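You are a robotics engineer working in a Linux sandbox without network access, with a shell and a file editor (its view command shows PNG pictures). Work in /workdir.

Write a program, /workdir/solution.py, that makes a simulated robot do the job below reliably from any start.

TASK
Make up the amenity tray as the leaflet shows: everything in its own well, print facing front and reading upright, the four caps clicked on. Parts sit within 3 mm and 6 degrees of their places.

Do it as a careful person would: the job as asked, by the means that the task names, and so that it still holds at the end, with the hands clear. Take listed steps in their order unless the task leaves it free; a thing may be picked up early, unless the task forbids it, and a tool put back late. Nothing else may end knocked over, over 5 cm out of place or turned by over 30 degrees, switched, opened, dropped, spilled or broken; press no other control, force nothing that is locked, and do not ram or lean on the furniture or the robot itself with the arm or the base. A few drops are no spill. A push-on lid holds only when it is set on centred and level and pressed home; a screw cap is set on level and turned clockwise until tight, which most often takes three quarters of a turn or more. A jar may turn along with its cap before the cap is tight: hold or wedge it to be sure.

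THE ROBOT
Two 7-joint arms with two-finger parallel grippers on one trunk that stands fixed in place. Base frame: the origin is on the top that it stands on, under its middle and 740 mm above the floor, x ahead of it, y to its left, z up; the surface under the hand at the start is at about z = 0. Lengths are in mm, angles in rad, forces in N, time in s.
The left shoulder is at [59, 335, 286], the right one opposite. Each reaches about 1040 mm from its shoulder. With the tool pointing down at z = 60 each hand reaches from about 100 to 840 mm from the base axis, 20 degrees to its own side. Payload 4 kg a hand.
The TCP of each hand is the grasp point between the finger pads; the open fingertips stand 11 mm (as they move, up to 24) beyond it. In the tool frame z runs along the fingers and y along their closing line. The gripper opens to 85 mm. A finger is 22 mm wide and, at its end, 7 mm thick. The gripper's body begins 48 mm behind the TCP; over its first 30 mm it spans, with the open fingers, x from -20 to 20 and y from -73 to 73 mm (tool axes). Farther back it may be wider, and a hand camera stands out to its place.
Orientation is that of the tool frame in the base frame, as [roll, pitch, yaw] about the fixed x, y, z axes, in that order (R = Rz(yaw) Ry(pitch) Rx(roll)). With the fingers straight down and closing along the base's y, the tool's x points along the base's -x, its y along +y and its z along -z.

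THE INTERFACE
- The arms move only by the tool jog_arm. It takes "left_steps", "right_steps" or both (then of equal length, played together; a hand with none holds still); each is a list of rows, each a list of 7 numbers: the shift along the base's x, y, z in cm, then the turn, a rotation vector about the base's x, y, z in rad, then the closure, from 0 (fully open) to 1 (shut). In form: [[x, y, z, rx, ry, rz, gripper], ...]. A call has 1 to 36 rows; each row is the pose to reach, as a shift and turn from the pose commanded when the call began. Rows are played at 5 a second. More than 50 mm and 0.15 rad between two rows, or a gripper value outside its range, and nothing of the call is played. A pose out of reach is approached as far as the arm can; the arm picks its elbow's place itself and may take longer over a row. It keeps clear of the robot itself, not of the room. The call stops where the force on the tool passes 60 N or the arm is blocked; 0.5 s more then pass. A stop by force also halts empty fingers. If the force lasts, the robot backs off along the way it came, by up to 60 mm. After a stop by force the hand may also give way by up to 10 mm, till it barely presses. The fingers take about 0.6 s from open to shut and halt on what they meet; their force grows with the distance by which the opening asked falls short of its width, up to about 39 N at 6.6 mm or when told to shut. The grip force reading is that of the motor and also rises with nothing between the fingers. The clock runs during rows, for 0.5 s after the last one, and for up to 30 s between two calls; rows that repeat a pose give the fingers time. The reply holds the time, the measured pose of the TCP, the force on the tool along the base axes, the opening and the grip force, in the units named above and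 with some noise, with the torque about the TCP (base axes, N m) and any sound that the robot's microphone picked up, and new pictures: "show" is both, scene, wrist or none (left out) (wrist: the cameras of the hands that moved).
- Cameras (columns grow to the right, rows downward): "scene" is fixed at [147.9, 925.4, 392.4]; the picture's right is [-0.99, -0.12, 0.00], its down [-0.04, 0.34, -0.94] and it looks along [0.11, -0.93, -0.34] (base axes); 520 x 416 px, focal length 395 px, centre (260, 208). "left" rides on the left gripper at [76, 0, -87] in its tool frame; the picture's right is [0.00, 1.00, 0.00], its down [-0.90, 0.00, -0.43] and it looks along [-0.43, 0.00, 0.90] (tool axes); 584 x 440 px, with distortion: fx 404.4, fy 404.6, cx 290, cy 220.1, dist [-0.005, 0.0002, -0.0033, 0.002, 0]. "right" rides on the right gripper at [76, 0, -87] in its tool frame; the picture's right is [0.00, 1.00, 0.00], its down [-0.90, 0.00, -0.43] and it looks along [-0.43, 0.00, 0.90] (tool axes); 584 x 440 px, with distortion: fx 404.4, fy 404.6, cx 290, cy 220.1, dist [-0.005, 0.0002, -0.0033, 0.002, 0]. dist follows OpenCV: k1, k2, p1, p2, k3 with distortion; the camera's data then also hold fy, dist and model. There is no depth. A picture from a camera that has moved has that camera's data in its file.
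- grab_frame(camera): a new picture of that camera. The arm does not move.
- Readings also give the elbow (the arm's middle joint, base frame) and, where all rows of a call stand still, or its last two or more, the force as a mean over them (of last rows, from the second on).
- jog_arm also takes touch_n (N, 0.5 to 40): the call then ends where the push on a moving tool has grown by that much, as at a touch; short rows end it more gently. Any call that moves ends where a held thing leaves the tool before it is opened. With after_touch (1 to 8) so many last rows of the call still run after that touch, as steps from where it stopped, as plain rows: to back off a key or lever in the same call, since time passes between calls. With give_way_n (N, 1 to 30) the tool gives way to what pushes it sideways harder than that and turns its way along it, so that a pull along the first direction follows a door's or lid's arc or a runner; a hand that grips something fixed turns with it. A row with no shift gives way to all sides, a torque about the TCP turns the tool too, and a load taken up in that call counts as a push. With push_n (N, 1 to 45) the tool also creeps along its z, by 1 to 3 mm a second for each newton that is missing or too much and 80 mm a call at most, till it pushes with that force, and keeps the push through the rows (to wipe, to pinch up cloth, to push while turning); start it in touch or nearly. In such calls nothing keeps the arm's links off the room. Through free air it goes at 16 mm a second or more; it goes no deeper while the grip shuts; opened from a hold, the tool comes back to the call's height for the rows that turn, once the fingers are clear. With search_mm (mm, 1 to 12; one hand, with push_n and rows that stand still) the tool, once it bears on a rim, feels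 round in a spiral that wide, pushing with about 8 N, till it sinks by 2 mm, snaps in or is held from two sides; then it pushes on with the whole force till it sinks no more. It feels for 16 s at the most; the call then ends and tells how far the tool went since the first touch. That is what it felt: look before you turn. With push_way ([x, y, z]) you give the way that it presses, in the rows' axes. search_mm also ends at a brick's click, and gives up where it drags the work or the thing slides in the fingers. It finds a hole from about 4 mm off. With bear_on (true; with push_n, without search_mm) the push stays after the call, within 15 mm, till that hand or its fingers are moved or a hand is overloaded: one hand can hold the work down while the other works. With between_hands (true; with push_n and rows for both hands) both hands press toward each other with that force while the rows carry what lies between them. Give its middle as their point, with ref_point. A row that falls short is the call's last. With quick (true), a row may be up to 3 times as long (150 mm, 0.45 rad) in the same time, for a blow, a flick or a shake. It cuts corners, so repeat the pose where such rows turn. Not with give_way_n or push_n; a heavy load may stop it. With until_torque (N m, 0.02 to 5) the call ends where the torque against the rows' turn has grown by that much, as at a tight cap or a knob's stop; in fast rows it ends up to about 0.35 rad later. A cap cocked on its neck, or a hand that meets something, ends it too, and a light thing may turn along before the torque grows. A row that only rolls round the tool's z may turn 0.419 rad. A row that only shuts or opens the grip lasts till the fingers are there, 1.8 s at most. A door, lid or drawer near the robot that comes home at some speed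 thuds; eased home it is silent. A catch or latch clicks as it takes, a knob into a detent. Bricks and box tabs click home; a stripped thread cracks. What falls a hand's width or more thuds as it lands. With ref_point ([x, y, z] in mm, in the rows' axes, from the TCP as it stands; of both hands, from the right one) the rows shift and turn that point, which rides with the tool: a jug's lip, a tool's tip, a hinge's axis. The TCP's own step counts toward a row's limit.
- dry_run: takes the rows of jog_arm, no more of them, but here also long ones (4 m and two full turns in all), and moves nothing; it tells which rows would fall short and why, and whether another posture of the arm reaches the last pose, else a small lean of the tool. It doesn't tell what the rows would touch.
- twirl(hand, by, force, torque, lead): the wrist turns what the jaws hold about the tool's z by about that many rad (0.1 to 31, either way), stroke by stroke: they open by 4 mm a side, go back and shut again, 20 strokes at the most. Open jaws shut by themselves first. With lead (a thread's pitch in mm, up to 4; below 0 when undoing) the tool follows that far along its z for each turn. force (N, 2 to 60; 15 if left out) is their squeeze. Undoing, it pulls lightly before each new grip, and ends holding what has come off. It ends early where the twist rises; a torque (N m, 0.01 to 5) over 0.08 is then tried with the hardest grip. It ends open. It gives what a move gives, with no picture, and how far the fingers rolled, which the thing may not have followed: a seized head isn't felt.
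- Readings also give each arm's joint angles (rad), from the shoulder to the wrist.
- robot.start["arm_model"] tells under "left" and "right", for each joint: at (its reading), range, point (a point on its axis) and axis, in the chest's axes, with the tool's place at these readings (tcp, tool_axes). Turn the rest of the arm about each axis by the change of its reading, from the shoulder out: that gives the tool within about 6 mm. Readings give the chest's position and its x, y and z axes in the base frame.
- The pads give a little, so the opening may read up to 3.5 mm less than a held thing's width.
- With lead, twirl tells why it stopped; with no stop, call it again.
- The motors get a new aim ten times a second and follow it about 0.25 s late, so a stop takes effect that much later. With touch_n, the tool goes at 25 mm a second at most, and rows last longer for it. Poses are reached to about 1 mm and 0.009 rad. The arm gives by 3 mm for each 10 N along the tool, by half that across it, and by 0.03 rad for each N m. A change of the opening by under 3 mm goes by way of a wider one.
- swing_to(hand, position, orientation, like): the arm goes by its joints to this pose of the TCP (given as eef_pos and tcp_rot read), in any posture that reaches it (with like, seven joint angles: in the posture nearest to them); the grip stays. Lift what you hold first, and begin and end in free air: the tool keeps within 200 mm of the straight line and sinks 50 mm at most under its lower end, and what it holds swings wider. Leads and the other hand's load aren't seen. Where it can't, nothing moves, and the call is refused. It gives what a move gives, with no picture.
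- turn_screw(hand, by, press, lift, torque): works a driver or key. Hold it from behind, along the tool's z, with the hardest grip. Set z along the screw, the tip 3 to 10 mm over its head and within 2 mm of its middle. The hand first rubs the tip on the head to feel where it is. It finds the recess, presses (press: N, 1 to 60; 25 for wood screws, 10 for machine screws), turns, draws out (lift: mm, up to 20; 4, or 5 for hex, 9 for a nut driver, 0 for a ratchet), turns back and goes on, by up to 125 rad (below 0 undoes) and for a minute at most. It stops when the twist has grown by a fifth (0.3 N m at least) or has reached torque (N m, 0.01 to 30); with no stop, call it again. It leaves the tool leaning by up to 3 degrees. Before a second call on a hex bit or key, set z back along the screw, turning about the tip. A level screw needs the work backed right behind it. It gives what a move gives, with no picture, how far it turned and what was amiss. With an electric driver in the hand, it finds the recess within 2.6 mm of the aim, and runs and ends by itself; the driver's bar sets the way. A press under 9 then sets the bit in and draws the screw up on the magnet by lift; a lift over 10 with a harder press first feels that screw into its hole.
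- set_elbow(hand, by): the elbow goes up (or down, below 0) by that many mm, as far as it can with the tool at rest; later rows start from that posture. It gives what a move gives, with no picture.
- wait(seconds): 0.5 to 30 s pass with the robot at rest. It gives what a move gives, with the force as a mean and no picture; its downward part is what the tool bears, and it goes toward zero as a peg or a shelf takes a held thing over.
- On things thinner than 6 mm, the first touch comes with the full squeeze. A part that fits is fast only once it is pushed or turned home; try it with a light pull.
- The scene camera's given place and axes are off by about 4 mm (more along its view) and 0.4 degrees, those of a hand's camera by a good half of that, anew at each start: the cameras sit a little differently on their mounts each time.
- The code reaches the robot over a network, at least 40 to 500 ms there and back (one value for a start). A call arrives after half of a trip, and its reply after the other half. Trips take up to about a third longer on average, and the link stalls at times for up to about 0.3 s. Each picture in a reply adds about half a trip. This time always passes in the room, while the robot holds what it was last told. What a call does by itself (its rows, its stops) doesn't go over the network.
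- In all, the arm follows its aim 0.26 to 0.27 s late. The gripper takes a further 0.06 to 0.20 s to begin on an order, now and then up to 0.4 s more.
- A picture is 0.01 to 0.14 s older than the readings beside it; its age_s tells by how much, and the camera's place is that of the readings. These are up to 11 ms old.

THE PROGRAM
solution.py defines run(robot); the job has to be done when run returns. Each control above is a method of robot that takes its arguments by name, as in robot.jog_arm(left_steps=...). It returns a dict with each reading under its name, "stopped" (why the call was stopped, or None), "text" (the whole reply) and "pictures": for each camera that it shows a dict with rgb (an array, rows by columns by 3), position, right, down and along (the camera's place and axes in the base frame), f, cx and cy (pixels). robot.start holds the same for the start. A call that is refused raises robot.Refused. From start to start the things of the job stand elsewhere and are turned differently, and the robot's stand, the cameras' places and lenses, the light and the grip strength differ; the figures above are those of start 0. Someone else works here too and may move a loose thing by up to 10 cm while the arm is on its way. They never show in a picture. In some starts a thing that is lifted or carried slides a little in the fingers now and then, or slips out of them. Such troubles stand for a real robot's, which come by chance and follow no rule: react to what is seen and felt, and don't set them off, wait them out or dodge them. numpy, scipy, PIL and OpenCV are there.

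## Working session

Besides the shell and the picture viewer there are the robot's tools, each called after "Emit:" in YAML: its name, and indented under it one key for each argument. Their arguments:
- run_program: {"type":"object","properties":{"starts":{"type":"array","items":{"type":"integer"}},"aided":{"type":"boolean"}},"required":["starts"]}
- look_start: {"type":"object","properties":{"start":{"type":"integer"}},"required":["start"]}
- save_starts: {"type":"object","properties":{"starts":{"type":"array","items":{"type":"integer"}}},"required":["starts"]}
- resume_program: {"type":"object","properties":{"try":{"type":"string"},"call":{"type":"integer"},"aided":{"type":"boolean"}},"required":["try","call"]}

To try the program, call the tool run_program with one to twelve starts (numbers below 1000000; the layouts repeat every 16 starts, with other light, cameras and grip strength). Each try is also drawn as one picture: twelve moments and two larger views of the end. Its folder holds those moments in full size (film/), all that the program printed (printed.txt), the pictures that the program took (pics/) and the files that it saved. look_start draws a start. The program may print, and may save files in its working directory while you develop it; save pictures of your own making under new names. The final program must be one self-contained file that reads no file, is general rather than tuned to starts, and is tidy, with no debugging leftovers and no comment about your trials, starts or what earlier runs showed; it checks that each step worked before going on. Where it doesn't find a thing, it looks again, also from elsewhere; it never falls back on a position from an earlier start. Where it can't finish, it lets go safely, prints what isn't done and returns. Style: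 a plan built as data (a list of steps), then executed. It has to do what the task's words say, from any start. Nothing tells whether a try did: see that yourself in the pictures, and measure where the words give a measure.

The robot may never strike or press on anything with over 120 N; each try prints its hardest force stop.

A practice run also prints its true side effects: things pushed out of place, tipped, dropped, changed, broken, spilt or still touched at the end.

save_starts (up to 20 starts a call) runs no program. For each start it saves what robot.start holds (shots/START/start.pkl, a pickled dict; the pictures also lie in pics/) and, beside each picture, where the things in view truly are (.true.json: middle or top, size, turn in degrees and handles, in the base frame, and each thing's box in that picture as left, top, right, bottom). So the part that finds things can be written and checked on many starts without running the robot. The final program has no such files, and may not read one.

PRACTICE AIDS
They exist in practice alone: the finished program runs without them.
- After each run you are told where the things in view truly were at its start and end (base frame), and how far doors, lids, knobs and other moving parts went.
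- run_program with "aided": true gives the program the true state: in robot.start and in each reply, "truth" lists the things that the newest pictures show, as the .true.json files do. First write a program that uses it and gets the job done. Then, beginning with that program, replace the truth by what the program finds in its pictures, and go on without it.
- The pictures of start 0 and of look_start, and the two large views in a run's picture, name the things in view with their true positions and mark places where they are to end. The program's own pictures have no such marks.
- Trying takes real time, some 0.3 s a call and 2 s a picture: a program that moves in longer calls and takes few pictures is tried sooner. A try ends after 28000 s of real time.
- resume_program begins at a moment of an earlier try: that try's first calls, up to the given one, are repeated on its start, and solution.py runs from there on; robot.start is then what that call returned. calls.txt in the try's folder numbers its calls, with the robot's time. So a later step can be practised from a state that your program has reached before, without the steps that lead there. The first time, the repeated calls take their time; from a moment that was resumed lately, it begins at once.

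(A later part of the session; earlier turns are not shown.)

```bash
cd /workdir && cat src/c_view.py src/d_fit.py
```

```text
# ------------------------------------------------------------------ pictures

# Colours as the logarithms of red and of blue over green, with white at zero.
TINTS = {
    "table": [(-0.125, -0.055), (-0.19, -0.07)], "neutral": [(0, 0.01)], "cream": [(0.025, -0.11)],
    "wood": [(0.12, -0.07), (0.24, -0.16)],
    "orange": [(0.43, -0.62), (0.5, -0.9)], "green": [(-0.3, -0.25), (-0.5, -0.38)], "pink": [(0.3, 0.02)],
    "red": [(0.85, -0.1), (0.7, -0.25)], "blue": [(-0.3, 0.3)], "yellow": [(0.1, -0.52)], "teal": [(-0.52, 0)], "purple": [(0.18, 0.31)],
}
PALE = {"white": (-0.45, "neutral"), "paper": (-0.2, "neutral", "cream"), "table": (-0.75, "table")}  # least brightness


class View:
    """A picture of a hand's camera, with the hand's state when it was taken."""

    def __init__(self, arm):
        picture = arm.reply["pictures"][arm.side]
        self.arm, self.tool, self.opening = arm, arm.pose, arm.read("width")
        self.rgb = np.asarray(picture["rgb"], np.float32)
        axes = Rotation.from_matrix(np.c_[picture["right"], picture["down"], picture["along"]]).as_matrix()
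        self.given = make_pose(axes, picture["position"])
        self.focal = np.array([picture["f"], picture.get("fy", picture["f"])])
        self.centre = np.array([picture["cx"], picture["cy"]])
        self.distortion = picture.get("dist", np.zeros(5))
        self.size = np.array(self.rgb.shape[1::-1])
        self.fingers = [solid.moved(self.tool) for solid in finger_solids(self.opening)]

    @property
    def pose(self):
        return self.given @ self.arm.lens_fix

    @property
    def eye(self):
        return self.pose[:3, 3]

    def logs(self):
        """Each pixel's tint as the camera gives it, and the logarithm of its brightness."""
        logs = np.log(cv2.GaussianBlur(self.rgb, (0, 0), 0.7) + 10)
        return logs[..., ::2] - logs[..., 1:2], logs.mean(2)

    @cached_property
    def shades(self):
        """The number of each pixel's nearest tint, and the logarithm of its brightness over the table's."""
        tint, light = self.logs()
        red, blue = (tint[..., i] - np.float32(self.arm.colour_cast[i]) for i in (0, 1))
        nearest = np.argmin([np.min([(red - r) ** 2 + (blue - b) ** 2 for r, b in tints], 0)
                             for tints in TINTS.values()], 0).astype(np.uint8)
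        return nearest, light - (np.median(light[nearest == 0]) if np.mean(nearest == 0) > 0.05 else 5.1)

    def colour(self, name):
        """Where the picture has this colour."""
        nearest, light = self.shades

        def tinted(*names):
            return np.isin(list(TINTS), names)[nearest]

        if name == "black":
            mask = tinted("neutral", "cream", "table") & (light < -0.75) | tinted("neutral") & (light < -0.25)
        elif name in PALE:
            mask = tinted(*PALE[name][1:]) & (light > PALE[name][0])
        else:
            mask = tinted(name)
        return mask.astype(np.float32)

    @cached_property
    def open_field(self):
        """Where the picture shows neither the fingers nor its own border."""
        mask = np.zeros(self.size[::-1], np.float32)
        mask[2:-2, 2:-2] = 1
        for solid in self.fingers:
            corners = np.array(list(itertools.product((-1, 1), repeat=3))) * solid.half
            fill_hull(mask, self.project(carry(solid.pose, corners)), 0)
        return mask

    def project(self, points):
        local = carry(inverse(self.pose), points)
        depth = np.maximum(local[..., 2], 0.3 * length(local[..., :2]) + 1e-6)
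        x, y = local[..., 0] / depth, local[..., 1] / depth
        k1, k2, p1, p2, k3 = self.distortion
        r = x * x + y * y
        gain = 1 + r * (k1 + r * (k2 + r * k3))
        return np.stack([x * gain + 2 * p1 * x * y + p2 * (r + 2 * x * x),
                         y * gain + 2 * p2 * x * y + p1 * (r + 2 * y * y)], -1) * self.focal + self.centre

    def on_level(self, pixels, height):
        """Where the rays of these pixels meet a level plane (without the slight distortion)."""
        flat = (np.asarray(pixels) - self.centre) / self.focal
        rays = np.concatenate([flat, np.ones_like(flat[..., :1])], -1) @ self.pose[:3, :3].T
        return self.eye + rays * (height - self.eye[2]) / np.minimum(rays[..., 2:], -0.05)

    def sees(self, points, solids=(), border=3):
        pixels = self.project(points)
        inside = np.all((pixels > border) & (pixels < self.size - 1 - border), -1)
        return inside & in_sight(self.eye, points, [*self.fingers, *solids])


def in_sight(eye, points, solids):
    """Which points no solid hides from the eye."""
    free = np.ones(points.shape[:-1], bool)
    middle = points.reshape(-1, 3).mean(0)
    sight, extent = middle - eye, length(points - middle).max()
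    for solid in solids:
        offset = solid.pose[:3, 3] - eye
        if length(offset - sight * np.clip(offset @ sight / (sight @ sight), 0, 1)) > extent + np.linalg.norm(solid.half):
            continue
        start = carry(inverse(solid.pose), eye)
        ray = carry(inverse(solid.pose), points) - start + 1e-9
        ends = (np.multiply.outer((-1, 1), solid.half) - start) / ray[..., None, :]
        enter, leave = ends.min(-2).max(-1), ends.max(-2).min(-1)
        if solid.radius:
            a, b = np.sum(ray[..., :2] ** 2, -1), ray[..., :2] @ start[:2]
            root = np.sqrt(np.maximum(b * b - a * (start[:2] @ start[:2] - solid.radius ** 2), 0))
            enter, leave = np.maximum(enter, (-b - root) / a), np.minimum(leave, (root - b) / a)
        free &= np.maximum(enter, 0) >= np.minimum(leave, 1 - 0.5 / length(ray))
    return free


def fill_hull(mask, pixels, value=1):
    cv2.fillConvexPoly(mask, cv2.convexHull(np.round(pixels * 8).astype(np.int32)), value, shift=3)
    return mask


def colour_cast(views):
    """How far a camera's tints are off, told by the commonest pale green in its pictures: the table's."""
    tints = np.concatenate([tint[light > 4.2][::7] for tint, light in map(View.logs, views)])
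    tints = tints[(tints.sum(1) < -0.12) & (tints.sum(1) > -0.3)]
    middle = np.median(tints, 0)
    for _ in range(5):
        middle = np.median(tints[length(tints - middle) < np.percentile(length(tints - middle), 50)], 0)
    return middle - TINTS["table"][0]


def sample(image, pixels):
    """The image's values at pixels of any shape."""
    flat = pixels.reshape(-1, 2).astype(np.float32)
    padded = np.resize(flat, (len(flat) // 1024 + 1, 1024, 2))
    values = cv2.remap(image, padded, None, cv2.INTER_LINEAR, borderMode=cv2.BORDER_REPLICATE)
    return values.reshape(-1, *image.shape[2:])[:len(flat)].reshape(pixels.shape[:-1] + image.shape[2:])


# ------------------------------------------------------------------ fitting edges

PROFILE_STEP = 0.5


class Crossings:
    """Short lines through a picture, across the places where a model's edges should be."""

    def __init__(self, view, pose, points, tangents, reach):
        self.view, self.points = view, points
        self.pixels = view.project(carry(pose, points))
        along = unit(view.project(carry(pose, points + 0.1 * tangents)) - self.pixels)
        self.normals = np.c_[along[:, 1], -along[:, 0]]
        self.offsets = np.arange(-np.ceil(reach) - 1, np.ceil(reach) + 1.1, PROFILE_STEP)
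        self.lines = self.pixels[:, None] + self.offsets[:, None] * self.normals[:, None]
        colours = np.mean([sample(view.rgb, self.lines + along[:, None] * side) for side in (-1, 0, 1)], 0)
        self.strength = length(ndimage.gaussian_filter1d(colours, 1.3, axis=1, order=1, mode="nearest")) / PROFILE_STEP

    def moved(self, pose):
        """How far along its line each edge lies at this pose, in pixels."""
        return np.sum((self.view.project(carry(pose, self.points)) - self.pixels) * self.normals, -1)

    def found(self, spread, contrast=8.0):
        """The offset of the best edge near the middle of each line, and a weight for it."""
        before, here, after = self.strength[:, :-2], self.strength[:, 1:-1], self.strength[:, 2:]
        peaks = here * (here >= before) * (here > after)
        at = np.arange(len(peaks)), np.argmax(np.sqrt(peaks) * np.exp(-0.5 * (self.offsets[1:-1] / spread) ** 2), 1)
        between = 0.5 * (before[at] - after[at]) / np.minimum(before[at] - 2 * here[at] + after[at], -1e-6)
        return self.offsets[1:-1][at[1]] + np.clip(between, -1, 1) * PROFILE_STEP, np.clip(peaks[at] / contrast - 0.3, 0, 1)


def tray_crossings(view, tray, solids, reach):
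    points, tangents = TRAY_EDGES
    seen = view.sees(carry(tray, points), solids, reach + 2)
    return Crossings(view, tray, points[seen], tangents[seen], reach)


def fit_tray(views, tray, solids, calibrate=False):
    """The tray's pose from its edges and, if asked, the camera's true place on the hand."""
    arm = views[0].arm
    for reach in (8, 4, 2):
        sets = [tray_crossings(view, tray, solids, reach) for view in views]
        edges = [crossings.found(0.7 * reach) for crossings in sets]
        fix = np.r_[arm.lens_fix[:3, 3], turn_vector(arm.lens_fix)]

        def misfit(numbers):
            if calibrate:
                arm.lens_fix = nudge(numbers[3:])
            pose = tray @ standing(*numbers[:3])
            return np.concatenate([(c.moved(pose) - offset) * weight for c, (offset, weight) in zip(sets, edges)])

        best = least_squares(misfit, np.r_[0, 0, 0, fix if calibrate else []], loss="cauchy", f_scale=0.2 * reach, x_scale="jac")
        misfit(best.x)
        tray = tray @ standing(*best.x[:3])
    weight = np.concatenate([weight for _, weight in edges])
    return tray, np.mean((np.abs(best.fun) < 1) & (weight > 0.3))


def say_of(slopes):
    """A weight for each edge point that is greater where few others tell the same, as at a long box's ends."""
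    return np.sum(slopes * np.linalg.solve(slopes @ slopes.T + np.eye(len(slopes)), slopes), 0) ** 0.7


def fit_part(views, part, pose, frame, spread, solids):
    """A part's pose by its edges, and the share of its outline that is found there.

    It may be off the given pose by about `spread`: three shifts and three turns in `frame`.
    """
    spread = np.asarray(spread, float)
    basis = np.diag(spread)[spread > 0]
    contrast = 2.5 if part.kind is GLASS else 5.0
    scatter = np.random.default_rng(0).normal(size=(1500, len(basis)))
    scatter[0] = 0

    def pose_at(numbers):
        return frame @ nudge(numbers @ basis) @ inverse(frame) @ pose

    def cross(numbers, reach):
        now, sets, is_outline = pose_at(numbers), [], []
        for view in views:
            points, tangents, outer = part.kind.shape.edges(carry(inverse(now), view.eye))
            seen = view.sees(carry(now, points), solids)
            sets.append(Crossings(view, now, points[seen], tangents[seen], reach))
            is_outline += list(outer[seen])
        nudged = [pose_at(numbers + 0.01 * way) for way in np.eye(len(basis))]
        return sets, np.hstack([[crossings.moved(near) * 100 for near in nudged] for crossings in sets]), np.array(is_outline)

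    numbers = np.zeros(len(basis))
    _, slopes, is_outline = cross(numbers, 1)
    if is_outline.sum() < 10:
        return pose, 0.0
    pixels = np.percentile(length(slopes.T), 90)
    colours = [view.colour(part.colour) * (part.kind is not GLASS) for view in views]
    for scale in (1.0, 0.3):
        sets, slopes, is_outline = cross(numbers, 2.5 * scale * pixels + 2)
        inside = np.vstack([sample(colour, crossings.lines) for colour, crossings in zip(colours, sets)])
        merit = np.tanh(np.vstack([crossings.strength for crossings in sets]) / (2 * contrast))
        merit -= is_outline[:, None] * 5 * ndimage.gaussian_filter1d(inside, 3, axis=1, order=1, mode="nearest")
        merit *= say_of(slopes)[:, None]
        step = np.zeros(len(basis))
        for width in scale * np.array([1.0, 0.4, 0.15]):
            blurred = ndimage.gaussian_filter1d(merit, 1 + 0.25 * width * pixels, axis=1, mode="constant")
            trials = step + scatter * width
            at = np.clip(np.round((trials @ slopes - sets[0].offsets[0]) / PROFILE_STEP), 0, merit.shape[1] - 1)
            total = blurred[np.arange(len(merit)), at.astype(int)].sum(1)
            step = trials[np.argmax(total * (1 - 0.02 * length(numbers + trials) ** 2))]
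        numbers = numbers + step
    for reach in (3, 2):
        sets, slopes, is_outline = cross(numbers, reach)
        offset, weight = joined(crossings.found(0.6 * reach, contrast) for crossings in sets)
        slopes, numbers = np.vstack([slopes, is_outline]), np.r_[numbers, 0]  # blur may swell the whole outline
        for _ in range(5):
            trust = 0.3 * weight / (1 + (offset / (0.3 * reach)) ** 2)
            step = np.linalg.solve((slopes * trust) @ slopes.T + np.eye(len(slopes)), (slopes * trust) @ offset - numbers)
            numbers, offset = numbers + step, offset - step @ slopes
        numbers, offset = numbers[:-1], offset + 0.5 * numbers[-1]
    say = is_outline * say_of(slopes[:-1])
    return pose_at(numbers), np.sum(say * weight * (np.abs(offset) < 1.2)) / (say.sum() + 1e-9)


def fit_resting(view, part, pose, solids, slack):
    """As fit_part, for a part that can only have slid on what it rests on."""
    shape = part.kind.shape
    middle = carry(pose, shape.middle)
    spin = 0 if shape.round and abs(pose[2, 2]) > 0.99 else slack / length((carry(pose, shape.vertices) - middle)[:, :2]).max()
    return fit_part([view], part, pose, shift(*middle), (slack, slack, 0, 0, 0, spin), solids)
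```

```bash
cd /workdir && cat src/e_find.py src/e_print.py src/f_arm.py src/g_plan.py
```

```text
# ------------------------------------------------------------------ finding things

CELL = 4.0
AROUND = compass(24)[:, :2]
MAP_CELLS = np.stack(np.meshgrid(np.arange(-100, 900, CELL), np.arange(-1000, 1000, CELL), [0.0], indexing="ij"), -1)[:, :, 0]


def colour_maps(views, names, height):
    """For each cell of the map, the share of the views that show each of these colours there."""
    sums, count = np.zeros((len(names), *MAP_CELLS.shape[:2]), np.float32), 1e-3
    for view in views:
        pixels = view.project(MAP_CELLS + Z * height)
        seen = sample(view.open_field, pixels)
        sums += [sample(view.colour(name), pixels) * seen for name in names]
        count = count + seen
    return sums / count


def best_match(evidence, pattern, yaws):
    """The standing pose at which a pattern (a function of points in its frame) best matches a map."""
    steps = np.arange(-62, 63) * CELL
    patch = np.stack(np.meshgrid(steps, steps, [0.0], indexing="ij"), -1)[:, :, 0]
    matches = []
    for yaw in yaws:
        kernel = pattern(carry(turn(Z * -yaw), patch)).astype(np.float32)
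        match = cv2.filter2D(evidence, -1, kernel / np.abs(kernel).sum(), borderType=cv2.BORDER_CONSTANT)
        matches.append((match.max(), *MAP_CELLS.reshape(-1, 3)[match.argmax(), :2], yaw))
    score, *numbers = max(matches)
    return standing(*numbers), score


def find_tray(views):
    def pattern(points):
        out = TRAY.distance(points + Z * 9)
        wells = np.any([length(points[..., :2] - (x, y)) < size[0] / 2 if len(size) == 1 else
                        np.all(np.abs(points[..., :2] - (x, y)) < np.array(size) / 2, -1) for x, y, *size in WELLS], 0)
        return np.where((out < 0) & ~wells, 1, -1) * (out < 16)

    wood, table, cream = colour_maps(views, ("wood", "table", "cream"), TRAY_TOP)
    return best_match(wood - table - cream, pattern, np.radians(np.arange(0, 360, 2.5)))


def find_leaflet(views):
    """The middle of the leaflet's foot: a strip of paper with the table before it and beside it."""
    def pattern(points):
        x, y = np.abs(points[..., 0]), points[..., 1]
        return np.where((x < 210) & (y > 0), 1, -1) * (x < 230) * (y > -16) * (y < np.where(x > 190, 50, 16))

    paper, table = colour_maps(views, ("paper", "table"), 8.0)
    return best_match(paper - table, pattern, np.radians(np.arange(-130, -49, 2)))


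def find_table(views):
    """The corners of the table top, as a contour in x and y."""
    green = ndimage.binary_opening(colour_maps(views, ["table"], 0.0)[0] > 0.5, iterations=3)
    labels, _ = ndimage.label(green)
    return cv2.convexHull(MAP_CELLS[labels == np.argmax(np.bincount(labels[green]))][:, :2].astype(np.float32))


def extents(pixels):
    """How far a set of pixels reaches in each of the directions round it."""
    return np.max(pixels @ AROUND.T, -2)


def patches(view, part):
    """The extents of the patches of a part's colour."""
    own = cv2.morphologyEx(view.colour(part.colour) * view.open_field, cv2.MORPH_OPEN, np.ones((2, 2)))
    scale = view.focal[0] / view.eye[2]
    mask = cv2.morphologyEx(own, cv2.MORPH_CLOSE, np.ones((int(2 * scale) * 2 + 1,) * 2)).astype(np.uint8)
    hulls = map(cv2.convexHull, cv2.findContours(mask, cv2.RETR_EXTERNAL, cv2.CHAIN_APPROX_SIMPLE)[0])
    face = np.prod(np.sort(part.kind.shape.size)[::2]) * scale ** 2
    return [extents(hull[:, 0]) for hull in hulls if max(0.1 * face, 40) < cv2.contourArea(hull) < 40 * face]


def patch_misfit(drawn, patch):
    """The shift that lays drawn extents best over a patch's, and by how much they then stand out all round."""
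    slide = (patch - drawn) @ AROUND * 2 / len(AROUND)
    return slide, drawn + slide @ AROUND.T - patch


def patch_guesses(view, part, rest):
    """Poses at which the part, resting in this way, would cover a patch of its colour."""
    shape = part.kind.shape
    middle = carry(rest, shape.middle)
    yaws = [0] if shape.round and abs(rest[2, 2]) > 0.99 else np.radians(range(-180, 180 if shape.round else 0, 4))
    for patch in patches(view, part):
        centre = patch_misfit(0, patch)[0]
        place = view.on_level(centre, middle[2])
        poses = np.array([standing(*place[:2], yaw) for yaw in yaws]) @ shift(*-middle[:2]) @ rest
        slides, spare = patch_misfit(extents(view.project(carry(poses, shape.vertices))), patch)
        best = np.argmin(np.mean(np.maximum(spare, -3 * spare), 1))
        size = np.mean(patch)
        if -0.3 * size < np.mean(spare[best]) < 1.3 * size:
            loose = AROUND[np.argmax(spare[best])] * spare[best].max()
            for end in (0, 1, -1) if length(loose) > 6 else (0,):
                yield shift(*(view.on_level(centre + slides[best] + end * loose, middle[2]) - place)) @ poses[best]


def glass_guesses(view, height):
    """Poses at which a standing glass's faint, darker outline shows on the table."""
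    radius, tall = GLASS.shape.size[0] / 2, GLASS.shape.size[2]
    light = cv2.GaussianBlur(view.logs()[1], (0, 0), 1.2)
    plain = cv2.erode(view.colour("table") * view.open_field, np.ones((5, 5)))
    slope = np.dstack(np.gradient(light)[::-1])
    slope *= (plain / np.maximum(length(slope), 0.02))[..., None]
    columns, rows = np.meshgrid(np.arange(0, view.size[0], 3), np.arange(0, view.size[1], 3))
    places = view.on_level(np.dstack([columns, rows]), height + tall / 2) - Z * tall / 2
    score = 0
    for out in compass(24):
        rim_is_outline = (places + out * radius - view.eye) @ out > 0
        points = places + out * radius + Z * tall * rim_is_outline[..., None]
        pixels = view.project(points)
        along = unit(view.project(points + np.cross(out, Z)) - pixels)
        score = score + np.sum(sample(slope, pixels) * along[..., ::-1] * (1, -1), -1) / 24
    return [shift(*place) for place in places[(score > 0.35) & (score == ndimage.maximum_filter(score, 9))]]


def colour_share(view, part, pose, solids):
    """The share of the part's colour inside its outline, less the share just outside."""
    shape = part.kind.shape
    points, _, is_outline = shape.edges(carry(inverse(pose), view.eye))
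    rim, middle = carry(pose, points[is_outline]), carry(pose, shape.middle)
    sight = unit(middle - view.eye)
    outward = unit(rim - middle - np.outer((rim - middle) @ sight, sight))
    colour = view.colour(part.colour)

    def share(spots):
        seen = view.sees(spots, solids)
        return np.sum(sample(colour, view.project(spots)) * seen) / max(seen.sum(), 0.5 * len(spots))

    inside = share(np.vstack([middle + (rim - middle) * t for t in (0.3, 0.55, 0.7, 0.85)]))
    return inside if part.kind is GLASS else inside - share(rim + 7 * outward)


def share_in_view(view, part, pose, solids):
    """How much of the part's outline this view could show."""
    points, _, is_outline = part.kind.shape.edges(carry(inverse(pose), view.eye))
    return view.sees(carry(pose, points[is_outline]), solids).mean()


def distance_between(part, pose, other):
    """How far apart the part's corners are in two poses, at the most."""
    return length(carry(pose - other, part.kind.shape.vertices)).max()


def turned_like(part, pose, other):
    """Of the poses that give the part the same outline, the one nearest to another."""
    if part.kind.shape.round:
        return pose @ turn(Z * yaw_of(inverse(pose) @ other))
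    return min((pose @ flip for flip in part.kind.shape.flips), key=lambda twin: distance_between(part, twin, other))


def sighting(view, part, guess, solids, slack=4.0):
    """The part's pose near a guess, and a mark for it that is 1 or more where it is surely there."""
    pose, support = fit_resting(view, part, guess, solids, slack)
    if support > 0.3 and distance_between(part, pose, guess) > 1.5 * slack:
        pose, support = fit_resting(view, part, pose, solids, slack)
    return pose, support / part.kind.sure[0] * np.clip(colour_share(view, part, pose, solids) / part.kind.sure[1], 0, 1)


# ------------------------------------------------------------------ reading print

def print_match(view, part, pose, solids):
    """How well the picture shows the part's print where this pose has it; None if that place can't be seen."""
    lettering = part.kind.lettering
    spots = carry(pose, lettering.spots)
    seen = np.sum((lettering.normals @ pose[:3, :3].T) * unit(view.eye - spots), -1) > 0.22
    if seen.mean() > 0.55:
        seen &= view.sees(spots, solids)
    if seen.mean() <= 0.55:
        return None
    found = lettering.detail(np.log(sample(view.rgb, view.project(spots)).mean(-1) + 10))[seen]
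    ink = lettering.ink[seen] * (-1 if part.kind is BOTTLE or part.colour == "white" else 1)
    return found @ ink / np.sqrt((found @ found + 0.015 ** 2 * len(ink)) * (ink @ ink))


def faces_eye(part, pose, eye):
    """Whether the print would be read well from there: not too flat on, a bottle's from its front."""
    x, y, z = unit(carry(inverse(pose @ part.kind.lettering.face), eye))
    return z > 0.35 and (abs(x) < 0.5 * z or not part.kind.shape.round)


def read_print(view, part, solids):
    """Of the turns in which the part has the same outline, the one that the print shows, and how well."""
    def best_of(pose, angles):
        poses = [pose @ turn(Z * angle) for angle in np.radians(angles)]
        marks = [print_match(view, part, turned, solids) or 0.0 for turned in poses]
        return poses[np.argmax(marks)], max(marks)

    if part.kind.shape.round:
        return best_of(best_of(part.pose, range(0, 360, 5))[0], np.arange(-4, 4.1, 0.5))
    return best_of(part.pose, (0, 180))


# ------------------------------------------------------------------ the arms

UPPER_ARM, FOREARM, WRIST_TO_TCP = 421.0, 314.0, 309.5
SHOULDERS = {"left": np.array([60.0, 330.0, 286.0]), "right": np.array([60.0, -330.0, 286.0])}
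ROBOT_BODY = [
    *(cylinder(52, 0, 180, x, y) for x, y, _ in SHOULDERS.values()),
    *(cylinder(72, 180, 345, x, y) for x, y, _ in SHOULDERS.values()),
    cylinder(56, 0, 100),
    Solid(shift(-10, 0, 113), (103, 38, 20)),
    cylinder(26, 0, 900).moved(shift(z=110) @ turn(Y * -0.22)),
]


class Arm:
    """One arm: what it can reach, what it reads, and its moves along lists of poses."""

    def __init__(self, robot, side):
        self.robot, self.side = robot, side
        self.shoulder = SHOULDERS[side]
        self.outward = np.sign(self.shoulder[1])
        self.reply = robot.start
        self.aim = self.pose
        self.opening = FULL_OPENING
        self.lens_fix = np.eye(4)
        self.colour_cast = np.zeros(2)
        self.heard = ""
        self.rest = standing(330, self.outward * 600, self.outward * 1.5, 300) @ DOWN

    def read(self, name):
        return self.reply[f"{self.side}_{name}"]

    @property
    def pose(self):
        return make_pose(Rotation.from_euler("xyz", self.read("tcp_rot")).as_matrix(), self.read("eef_pos"))

    def posture(self, poses):
        """With the elbow up: the wrist's distance from the shoulder, its bend and its roll."""
        along = poses[..., :3, 2]
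        span = poses[..., :3, 3] - along * WRIST_TO_TCP - self.shoulder
        reach, way = length(span), unit(span)
        cosine = np.clip((UPPER_ARM ** 2 + reach ** 2 - FOREARM ** 2) / (2 * UPPER_ARM * reach), -1, 1)[..., None]
        elbow = UPPER_ARM * (way * cosine + unit(Z - way * way[..., 2:]) * np.sqrt(1 - cosine ** 2))
        forearm = unit(span - elbow)
        local = np.einsum("...i,...ij->...j", forearm, poses[..., :3, :3])
        roll = self.outward * np.arctan2(-local[..., 1], local[..., 0])
        return reach, np.arccos(np.clip(local[..., 2], -1, 1)), roll

    def reaches(self, poses):
        reach, bend, _ = self.posture(poses)
        return (reach > 252) & (reach < 715) & (bend > 0.25) & (bend < 1.95)

    def rows(self, poses):
        closure = round(1 - self.opening / FULL_OPENING, 3)
        rows, last = [], np.zeros(3)
        for pose in poses:
            vector = turn_vector(pose @ inverse(self.aim))
            last = min((vector + unit(vector) * 2 * np.pi * k for k in (0, -1, 1)), key=lambda v: length(v - last))
            rows.append([*np.round((pose - self.aim)[:3, 3] / 10, 2).tolist(), *np.round(last, 4).tolist(), closure])
        return rows

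    def could_follow(self, poses):
        sparse = poses[::-max(3, len(poses) // 30 + 1)][::-1]
        try:
            return "fall short" not in self.robot.dry_run(**{f"{self.side}_steps": self.rows(sparse)})["text"]
        except self.robot.Refused:
            return False

    def follow(self, poses, **options):
        """Play one row for each pose; the options hold for the last call. Gives why it stopped, or None."""
        poses = list(poses)
        while poses:
            rows = self.rows(poses[:36])
            count = next((i for i, row in enumerate(rows) if length(np.array(row[3:6])) > 3.0), len(rows))
            aim, poses = poses[count - 1], poses[count:]
            self.reply = self.robot.jog_arm(**{f"{self.side}_steps": rows[:count]}, **({} if poses else options))
            self.heard += str(self.reply.get("heard") or "")
            strayed = length((self.pose - aim)[:3, 3]) > 3 or length(turn_vector(self.pose @ inverse(aim))) > 0.03
            self.aim = self.pose if strayed or self.reply["stopped"] else aim
            if self.reply["stopped"]:
                return self.reply["stopped"]
        return None

    def line(self, goal, step=40.0, **options):
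        """Move straight to a pose near by."""
        vector, way = turn_vector(goal @ inverse(self.aim)), (goal - self.aim)[:3, 3]
        count = int(max(length(way) / step, length(vector) / 0.13)) + 1
        return self.follow([make_pose((turn(vector * t) @ self.aim)[:3, :3], self.aim[:3, 3] + way * t)
                            for t in np.arange(1, count + 1) / count], **options)

    def settle(self, goal, point, within=0.6, tries=4):
        """Correct the aim till the readings put `point` (tool frame) straight over its place at the goal."""
        for _ in range(tries):
            miss = carry(goal, point) - carry(self.pose, point)
            twist = turn_vector(goal @ inverse(self.pose))
            if length(miss[:2]) < within and abs(miss[2]) < 1.5 and np.max(np.abs(twist)) < 0.006:
                return
            pivot = carry(self.aim, point)
            self.follow([shift(*(pivot + 0.7 * miss)) @ turn(0.7 * twist) @ shift(*-pivot) @ self.aim])

    def grip(self, opening):
        self.opening = float(np.clip(opening, 0.0, FULL_OPENING))
        self.follow([self.aim] * 2)

    def route(self, stops, winding, swung):
        """Poses through the stops, straight or swung round the shoulder, with so many extra full turns."""
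        def numbers(pose):
            offset, yaw = pose[:3, 3] - self.shoulder, yaw_of(pose @ DOWN)
            bearing = np.arctan2(offset[1], offset[0]) if swung else 0.0
            lean = turn_vector(turn(Z * -bearing) @ pose @ DOWN @ turn(Z * (bearing - yaw)))
            return np.r_[carry(turn(Z * -bearing), offset), lean, bearing, yaw]

        def pose_at(n):
            return shift(*self.shoulder) @ turn(Z * n[6]) @ nudge(n[:6]) @ turn(Z * (n[7] - n[6])) @ DOWN

        knots = np.array([numbers(stop) for stop in stops])
        first, last = knots[0, 7], knots[0, 7] + wrap(knots[-1, 7] - knots[0, 7]) + winding * 2 * np.pi
        knots[:, 7] = np.r_[first, np.linspace(first, last, len(stops) - 2), last]
        poses = []
        for a, b in zip(knots, knots[1:]):
            d = b - a
            far = length(d[:3]) + abs(d[6]) * max(a[0], b[0])
            angle = abs(d[7]) + length(d[3:6]) + abs(d[6]) * max(length(a[3:6]), length(b[3:6]))
            count = int(np.ceil(max(far / 46, angle / 0.14) - 1e-3))
            poses += [pose_at(a + d * (i + 1) / count) for i in range(count)]
        return np.array(poses or [stops[-1]])

    def roll_needed(self, poses):
        """The farthest that the last joint would have to go on this route."""
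        roll = np.unwrap(self.posture(np.r_[[self.aim], poses])[2])
        roll += 2 * np.pi * np.round((self.read("joint angles")[6] - roll[0]) / (2 * np.pi))
        return max(abs(roll[-1]), np.max(np.abs(roll)) - 0.8)


# ------------------------------------------------------------------ planning moves

CRUISE = 108.0  # above everything that stands on the table or the tray
STANDOFF = 75.0
PICK_PLAY, RELEASE_PLAY = 16, 7


def looking_at(point, heading, slant, distance, roll=0.0):
    """The tool's pose that has the point in the free middle of the hand's picture, seen so far off the vertical."""
    eye = shift(*point) @ turn(Z * heading) @ turn(Y * -slant) @ shift(z=distance) @ turn(Z * roll)
    return eye @ turn(Y * 0.36) @ DOWN @ shift(*-CAMERA)


def stance_cost(arm, tool, opening, solids, ground):
    """How awkward it is to come to this pose and to leave it again; infinite if it can't be done."""
    sweep = np.array([tool @ shift(z=-back) for back in (0, 20, 45, STANDOFF)] + [shift(z=up) @ tool for up in (30, 100)])
    points, radii = hand_balls(min(opening, FULL_OPENING))
    if not arm.reaches(sweep).all() or clearance(carry(tool, points), radii, ground) < 1.2:
        return np.inf
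    gap = clearance(carry(sweep, points), radii, solids, 12.0)
    if gap < 2:
        return np.inf
    reach, bend, roll = arm.posture(tool)
    return ((12 - gap) ** 2 / 12 + 4 * max(abs(roll) - 2.7, 0) + 5 * max(0.5 - bend, 0)
            + max(reach - 620, 285 - reach, 0) / 15)


def choose_hold(arms, kind, start, goal, solids, ground):
    """The best arm, width and tool poses in the part's frame at the start and at the goal, or None."""
    best, lowest = None, np.inf
    for (cost, width, alike), arm in itertools.product(kind.holds, arms):
        cost += max(-arm.outward * start[1, 3], 0) / 100
        chosen = []
        for pose, play in ((start, PICK_PLAY), (goal, RELEASE_PLAY)):
            if cost < lowest:
                costs = [stance_cost(arm, pose @ grasp, width + play, solids, ground)
                         + 0.1 * abs(wrap(yaw_of(pose @ grasp @ inverse(arm.aim)))) for grasp in alike]
                cost += min(costs)
                chosen.append(alike[np.argmin(costs)])
        if cost < lowest:
            best, lowest = (arm, width, *chosen), cost
    return best


def find_route(arm, goal, solids, load=()):
    """Poses that take the hand, and the corners of its load, clear of everything to the goal."""
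    points, radii = hand_balls(round(max(arm.opening, arm.read("width"))))
    points, radii = np.vstack([points, *load]), np.r_[radii, np.zeros(len(load))]

    def gap(poses):
        return clearance(carry(poses, points), radii, solids, 16.0)

    def raised(pose, level, ring):
        out = (pose[:3, 3] - arm.shoulder)[:2]
        up = level - np.min(carry(pose, points)[:, 2] - radii)
        return shift(*unit(out) * max(ring - length(out), 0), max(up, 0)) @ pose

    needed = min(gap(np.array([arm.aim, goal])) - 1, 12)
    middle = np.array([330, (arm.aim[1, 3] + goal[1, 3]) / 2])
    vias = [[], [middle], [(350, arm.aim[1, 3]), (350, goal[1, 3])]]
    for level, via, ring, swung in itertools.product((CRUISE, CRUISE + 70, 290, 380), vias, (160, 270), (False, True)):
        first, last = raised(arm.aim, level, ring), raised(goal, level, ring)
        between = [make_pose(DOWN[:3, :3], (*place, max(first[2, 3], last[2, 3]))) for place in via]
        routes = [arm.route([arm.aim, first, *between, last, goal], winding, swung) for winding in (0, -1, 1)]
        for poses in routes:
            if (arm.roll_needed(poses) < 3.3 and arm.reaches(poses[1:]).all() and gap(poses) >= needed
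                    and arm.could_follow(poses)):
                return poses
    raise Trouble(f"the {arm.side} hand has no clear way")
```

```bash
cd /workdir && cat src/h_room.py src/i_job.py
```

```text
# ------------------------------------------------------------------ what is known of the room

class Room:
    """Where the tray, the parts and the fixtures are, as the pictures last showed them."""

    def __init__(self, parts):
        self.parts = parts
        self.tray = self.table = self.in_hand = None
        self.fixtures = ROBOT_BODY + [block(600, 2000, 275).moved(shift(x=880))]  # the leaflet is somewhere there
        self.card_block = []

    def named(self, name):
        return next((part for part in self.parts if part.name == name), None)

    def goal(self, part):
        """Where the part is to end: in its well, or on the part that takes it."""
        under = self.named(part.rests_on)
        return self.tray @ part.place if under is None else under.pose @ inverse(under.place) @ part.place

    def obstacles(self, *but):
        return self.fixtures + self.card_block + [s for part in self.parts if part not in but for s in part.solids]

    def solids(self, *but):
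        return self.obstacles(*but) + ([] if self.tray is None else [TRAY.moved(self.tray)])

    def on_table(self, place, margin):
        return cv2.pointPolygonTest(self.table, (float(place[0]), float(place[1])), True) > margin

    def map_out(self, views):
        """Find the table, the wall behind it, the leaflet and the tray."""
        tray, tray_mark = find_tray(views)
        leaflet, leaflet_mark = find_leaflet(views)
        if tray_mark < 0.45 or leaflet_mark < 0.35:
            raise Trouble("the tray and the leaflet are not both to be seen")
        self.tray, self.table = tray, find_table(views)
        wall = block(200, 4000, 2000).moved(shift(x=self.table[..., 0].max() + 100))
        self.fixtures = [*ROBOT_BODY, wall, *(solid.moved(leaflet) for solid in LEAFLET_SOLIDS)]

    def sight_tray(self, views, guess=None, calibrate=False):
        """Measure the tray again; what is placed goes along with it. Tells whether it was there."""
        guess = self.tray if guess is None else guess
        if sum(view.sees(carry(guess, TRAY_EDGES[0]), self.obstacles(), 10).sum() for view in views) < 70:
            return False
        tray, quality = fit_tray(views, guess, self.obstacles(), calibrate)
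        if quality < 0.55:
            return False
        for part in self.parts:
            if part.placed:
                part.pose = tray @ inverse(self.tray) @ part.pose
        self.tray = tray
        return True

    def sight_parts(self, view):
        """Bring the loose parts up to date with a picture."""
        loose = [part for part in self.parts if not part.placed and part is not self.in_hand]
        for sort in dict.fromkeys((part.kind, part.colour) for part in loose):
            self.sight_twins(view, [part for part in loose if (part.kind, part.colour) == sort])

    def sight_twins(self, view, twins):
        """Look for parts that are alike, both where they were and all over the picture."""
        like, solids = twins[0], self.solids(*twins)
        found, gone = [], []
        for part in twins:
            part.in_view = False
            share = 0 if part.pose is None else share_in_view(view, part, part.pose, solids)
            if share > 0.55:
                pose, mark = sighting(view, part, part.pose, solids, 3.0)
                found.append((pose, mark + 0.15))
                gone += [part] * int(share > 0.9 and mark < 0.4)
        rest = shift(z=CARD_FOOT if like.kind is CARD else 0)
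        for guess in glass_guesses(view, 0.0) if like.kind is GLASS else patch_guesses(view, like, rest):
            if self.has_room(like, guess, solids, 8) and share_in_view(view, like, guess, solids) > 0.7:
                found.append(sighting(view, like, guess, solids))
        for pose, mark in sorted(found, key=lambda pair: -pair[1]):
            if mark >= 1 and twins and self.has_room(like, pose, self.solids(*twins), 4):
                middle = carry(pose, like.kind.shape.middle)
                part = min(twins, key=lambda twin: 30 if twin.pose is None else length(twin.middle - middle))
                twins.remove(part)
                self.note(part, pose)
        for part in set(gone) & set(twins):
            part.pose = None

    def has_room(self, part, pose, solids, overlap):
        """Whether the part could be there: on the table, and not inside something else."""
        shape = part.kind.shape
        inner = carry(pose, shape.middle + 0.6 * (shape.points[::3] - shape.middle))
        return (self.on_table(inner.mean(0), 15) and clearance(inner, 0, solids) > -overlap
                and (pose[2, 3] > 4 or TRAY.moved(self.tray).distance(pose[:3, 3] + Z * 9) > 0))

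    def note(self, part, pose):
        """Keep a part's new pose; if it was moved, its print has to be read again."""
        if part.pose is not None:
            pose = turned_like(part, pose, part.pose)
        part.print_seen = part.print_seen and part.pose is not None and distance_between(part, pose, part.pose) < 10
        part.pose, part.in_view = pose, True
        part.last_place = part.middle
        if part.kind is CARD and abs(pose[2, 3] - CARD_FOOT) < 0.1:
            self.card_block = [CARD_BLOCK.moved(pose @ shift(z=-CARD_FOOT))]


# ------------------------------------------------------------------ the job

# Where the left hand looks to see its half of the table (x, y, heading, slant); the right one mirrors it.
SURVEY = [(480, 130, 0.0, 0.2), (500, 520, 0.7, 0.2), (320, 440, 1.6, 0.1), (130, 600, 2.8, 0.25), (150, 140, 3.3, 0.3)]
# Looks at the tray that tell how the camera sits on the hand: heading, place along the tray, distance.
CALIBRATION = [(3.9, 0, 340), (3.0, -60, 240), (1.6, 60, 240), (0.6, -60, 330)]
ATTEMPTS = 8


class Job:
    """Carries out the plan, step by step, with one arm at work and the other one parked."""

    def __init__(self, robot, plan):
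        self.robot, self.plan, self.room = robot, plan, Room(plan)
        self.arms = [Arm(robot, side) for side in SHOULDERS]
        self.view = None
        self.held = None  # the pose of the part in the hand, in the tool frame

    # -------------------------------------------------------------- moving and looking

    def travel(self, arm, goal, look=False):
        if arm is not self.arm:
            self.travel(self.arm, self.arm.rest)
            self.arm = arm
        part = self.room.in_hand
        load = () if part is None else carry(self.held, part.kind.shape.points[::5])
        poses = list(find_route(arm, goal, [TABLE, *self.room.solids(part)], load))
        stopped = arm.follow([*poses, goal, goal], show="wrist") if look else arm.follow(poses)
        if stopped:
            raise Trouble(stopped)
        if look:
            self.view = View(arm)
        if part is not None:
            part.pose = arm.pose @ self.held
        return self.view

    def look(self, arm, goal):
        self.room.sight_parts(self.travel(arm, goal, look=True))

    def look_from(self, point, stances, suits):
        """Look at a point from the first of these tool poses that is free and whose eye suits."""
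        solids = [TABLE, *self.room.solids()]
        points, radii = hand_balls(FULL_OPENING)
        for pose in stances:
            arms = [arm for arm in self.arms if arm.reaches(pose) and arm.outward * point[1] > -250]
            if arms and suits(carry(pose, CAMERA)) and clearance(carry(pose, points), radii, solids) > 20:
                for arm in sorted(arms, key=lambda arm: arm is not self.arm):
                    try:
                        find_route(arm, pose, solids)
                    except Trouble:
                        continue
                    self.look(arm, pose)
                    return True
        return False

    def look_at_print(self, part):
        face = part.pose @ part.kind.lettering.face
        spots, solids = carry(part.pose, part.kind.lettering.spots[::6, ::6]), self.room.solids(part)
        front = np.arctan2(part.pose[1, 1], part.pose[0, 1])
        stances = (looking_at(face[:3, 3], front + aside, slant, distance, roll)
                   for aside, roll, slant, distance in itertools.product(
                       (0, 0.35, -0.35, 0.8, -0.8, 2.2, -2.2), (0, 1.2, -1.2, np.pi), (0.7, 0.55, 0.42), (250, 310, 380)))
        return self.look_from(part.middle, stances,
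                              lambda eye: faces_eye(part, part.pose, eye) and in_sight(eye, spots, solids).mean() > 0.75)

    def survey_views(self):
        for arm, (x, y, heading, slant) in itertools.product(self.arms, SURVEY):
            yield self.travel(arm, looking_at((x, y * arm.outward, 0), heading * arm.outward, slant, 510), look=True)

    def survey(self):
        """Look over the whole table, calibrate both cameras on the tray, and find the parts."""
        for self.arm in self.arms:
            self.arm.line(shift(z=max(370 - self.arm.aim[2, 3], 0)) @ self.arm.aim)
            self.travel(self.arm, self.arm.rest)
        views = list(self.survey_views())
        for arm in self.arms:
            arm.colour_cast = colour_cast([view for view in views if view.arm is arm])
        self.room.map_out(views)
        for arm in self.arms[::-1]:
            self.calibrate(arm, [view for view in views if view.arm is arm])
        for view in views:
            self.room.sight_parts(view)

    def calibrate(self, arm, views):
        views = []
        for heading, along, distance in CALIBRATION:
            point = carry(self.room.tray, np.array([along * arm.outward, 0, TRAY_TOP]))
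            with suppress(Trouble):
                views.append(self.travel(arm, looking_at(point, heading * arm.outward, 0.36, distance), look=True))
        if len(views) < 2 or not self.room.sight_tray(views, calibrate=True):
            raise Trouble(f"the {arm.side} camera could not be calibrated")

    def search(self, part):
        """Look for a part from above where it was last seen, then all over the table."""
        if part.last_place is not None:
            for heading in (0.0, 2.1, -2.1):
                stances = [looking_at(part.last_place, heading, slant, 430, roll)
                           for slant in (0.3, 0.1, 0.5) for roll in (0, 1.5, -1.5)]
                if self.look_from(part.last_place, stances, lambda eye: True) and part.in_view:
                    return
        for view in self.survey_views():
            self.room.sight_parts(view)
            if part.in_view:
                return
        raise Trouble("it is nowhere to be seen")

    def read(self, part):
        """Find out which way the print faces, going round the part if need be."""
        for _ in range(5):
            if not self.look_at_print(part):
                part.pose = part.pose @ turn(Z * (2.4 if part.kind.shape.round else np.pi))
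                continue
            if not part.in_view:
                raise Trouble("it is no longer where it was")
            pose, mark = read_print(self.view, part, self.room.solids(part))
            part.pose = pose if mark > 0.25 else part.pose @ turn(Z * (2.4 if part.kind.shape.round else np.pi))
            if mark > 0.4 and faces_eye(part, pose, self.view.eye):
                part.print_seen = True
                return

    # -------------------------------------------------------------- handling

    def pick(self, part, goal):
        """Take hold of the part in a way that also suits the goal, and lift it."""
        room = self.room
        under = room.named(part.rests_on)
        ground = [TABLE, TRAY.moved(room.tray), *(under.solids if under else [])]
        hold = choose_hold(self.arms, part.kind, part.pose, goal, room.obstacles(part, under), ground)
        if hold is None:
            raise Trouble("no hand can get at it")
        arm, width, grasp, final = hold
        planned, was_read = part.pose, part.print_seen
        self.look(arm, planned @ grasp @ shift(z=-STANDOFF))
        if not part.in_view or length((part.pose - planned)[:3, 3]) > 10 or part.print_seen != was_read:
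            raise Trouble("it is no longer where it was")
        tool = part.pose @ grasp
        if stance_cost(arm, tool, width + PICK_PLAY, room.obstacles(part, under), ground) == np.inf:
            raise Trouble("something is in the way")
        arm.opening = min(width + PICK_PLAY, FULL_OPENING)
        arm.follow([tool @ shift(z=-STANDOFF)] * 2)
        if arm.line(tool, touch_n=5) and length((arm.pose - tool)[:3, 3]) > 3:
            raise Trouble("the fingers met something on the way")
        arm.settle(tool, Z * fingertip(width), within=0.9)
        off = inverse(arm.pose) @ tool
        arm.grip(0)
        if abs(arm.read("width") - width + 0.8) > 2.6:
            raise Trouble(f"the fingers closed to {arm.read('width')} mm")
        self.held = nudge([off[0, 3], 0, off[2, 3], 0, turn_vector(off)[1], 0]) @ inverse(final)
        room.in_hand = part
        stopped = arm.line(shift(z=20) @ arm.aim, step=8)
        if stopped:
            raise Trouble(stopped)

    def measure_load(self, part):
        """See how the part now sits in the fingers."""
        view = self.view
        across = view.tool[:3, 1]
        pinch = standing(0, 0, np.arctan2(-across[0], across[1]))
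        pinch[:3, 3] = carry(view.tool, Z * (fingertip(view.opening) - part.kind.bite))
        part.pose, support = fit_part([view], part, view.tool @ self.held, pinch, (0.6, 0.4, 3, 0.003, 0.03, 0.004), [])
        self.held = inverse(view.tool) @ part.pose

    def set_in(self, part):
        """Carry the part over its place, lower it till it sits, and let go."""
        arm, room, sink = self.arm, self.room, part.kind.sink
        for _ in range(4):
            self.travel(arm, shift(z=sink + 14) @ room.goal(part) @ inverse(self.held), look=True)
            self.measure_load(part)
            if not (room.sight_tray([self.view]) or room.sight_tray([self.travel(arm, shift(z=110) @ arm.aim, look=True)])):
                raise Trouble("the tray is not where it was")
            goal = room.goal(part) @ inverse(self.held)
            arm.line(shift(z=sink + 5) @ goal)
            arm.settle(shift(z=sink + 5) @ goal, self.held[:3, 3])
            arm.heard = ""
            if self.lower(part, goal):
                part.pose = arm.pose @ self.held
                return self.let_go()
            arm.line(shift(z=10) @ arm.aim)
        raise Trouble("it does not go in")

    def lower(self, part, goal):
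        """Go down to the first touch, feel for the way in if it bears on a rim, and click a cap on."""
        arm = self.arm

        def short():
            return (arm.pose @ self.held - goal @ self.held)[2, 3]

        arm.line(shift(z=-4) @ goal, step=2.5, touch_n=3)
        if short() > 4:
            arm.follow([arm.aim] * 3, push_n=8, search_mm=3, push_way=[0, 0, -1])
        if part.kind is CAP and short() <= 4 and not arm.heard:
            arm.follow([arm.aim] * 8, push_n=28, push_way=[0, 0, -1])
            arm.aim = arm.pose
        return short() <= 4

    def let_go(self):
        arm = self.arm
        arm.grip(arm.read("width") + RELEASE_PLAY)
        self.room.in_hand = None
        arm.line(arm.aim @ shift(z=-STANDOFF), step=25)
        arm.opening = FULL_OPENING
        arm.follow([arm.aim] * 3, show="wrist")
        self.view = View(arm)

    def check(self, part):
        """See that the part sits in its place, with its print to the front."""
        room = self.room
        part.pose, part.placed = room.goal(part), True
        if part.kind.lettering and not faces_eye(part, part.pose, self.view.eye):
            self.look_at_print(part)
        room.sight_tray([self.view])
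        solids = room.solids(part, room.named(part.rests_on) if part.kind is CAP else None)
        part.pose, mark = sighting(self.view, part, part.pose, solids, 1.0)
        if part.kind.lettering:
            part.pose, _ = read_print(self.view, part, solids)

    def recover(self, part):
        arm = self.arm
        if self.room.in_hand:
            raise RuntimeError("trouble with a part in the hand")
        if arm.opening < FULL_OPENING:
            self.let_go()
            self.room.sight_parts(self.view)

    def do(self, part):
        """One step of the plan."""
        for attempt in range(ATTEMPTS):
            try:
                if part.pose is None or attempt and not part.in_view:
                    self.search(part)
                if part.kind.lettering and not part.print_seen:
                    self.read(part)
                self.pick(part, self.room.goal(part))
                self.set_in(part)
                return self.check(part)
            except Trouble as trouble:
                print(f"{part.name}: {trouble}")
                self.recover(part)
        raise Trouble(f"the {part.name} could not be put in its place")

    def run(self):
        self.survey()
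        for part in self.plan:
            self.do(part)
        self.travel(self.arm, self.arm.rest)


def run(robot):
    Job(robot, make_plan()).run()
```

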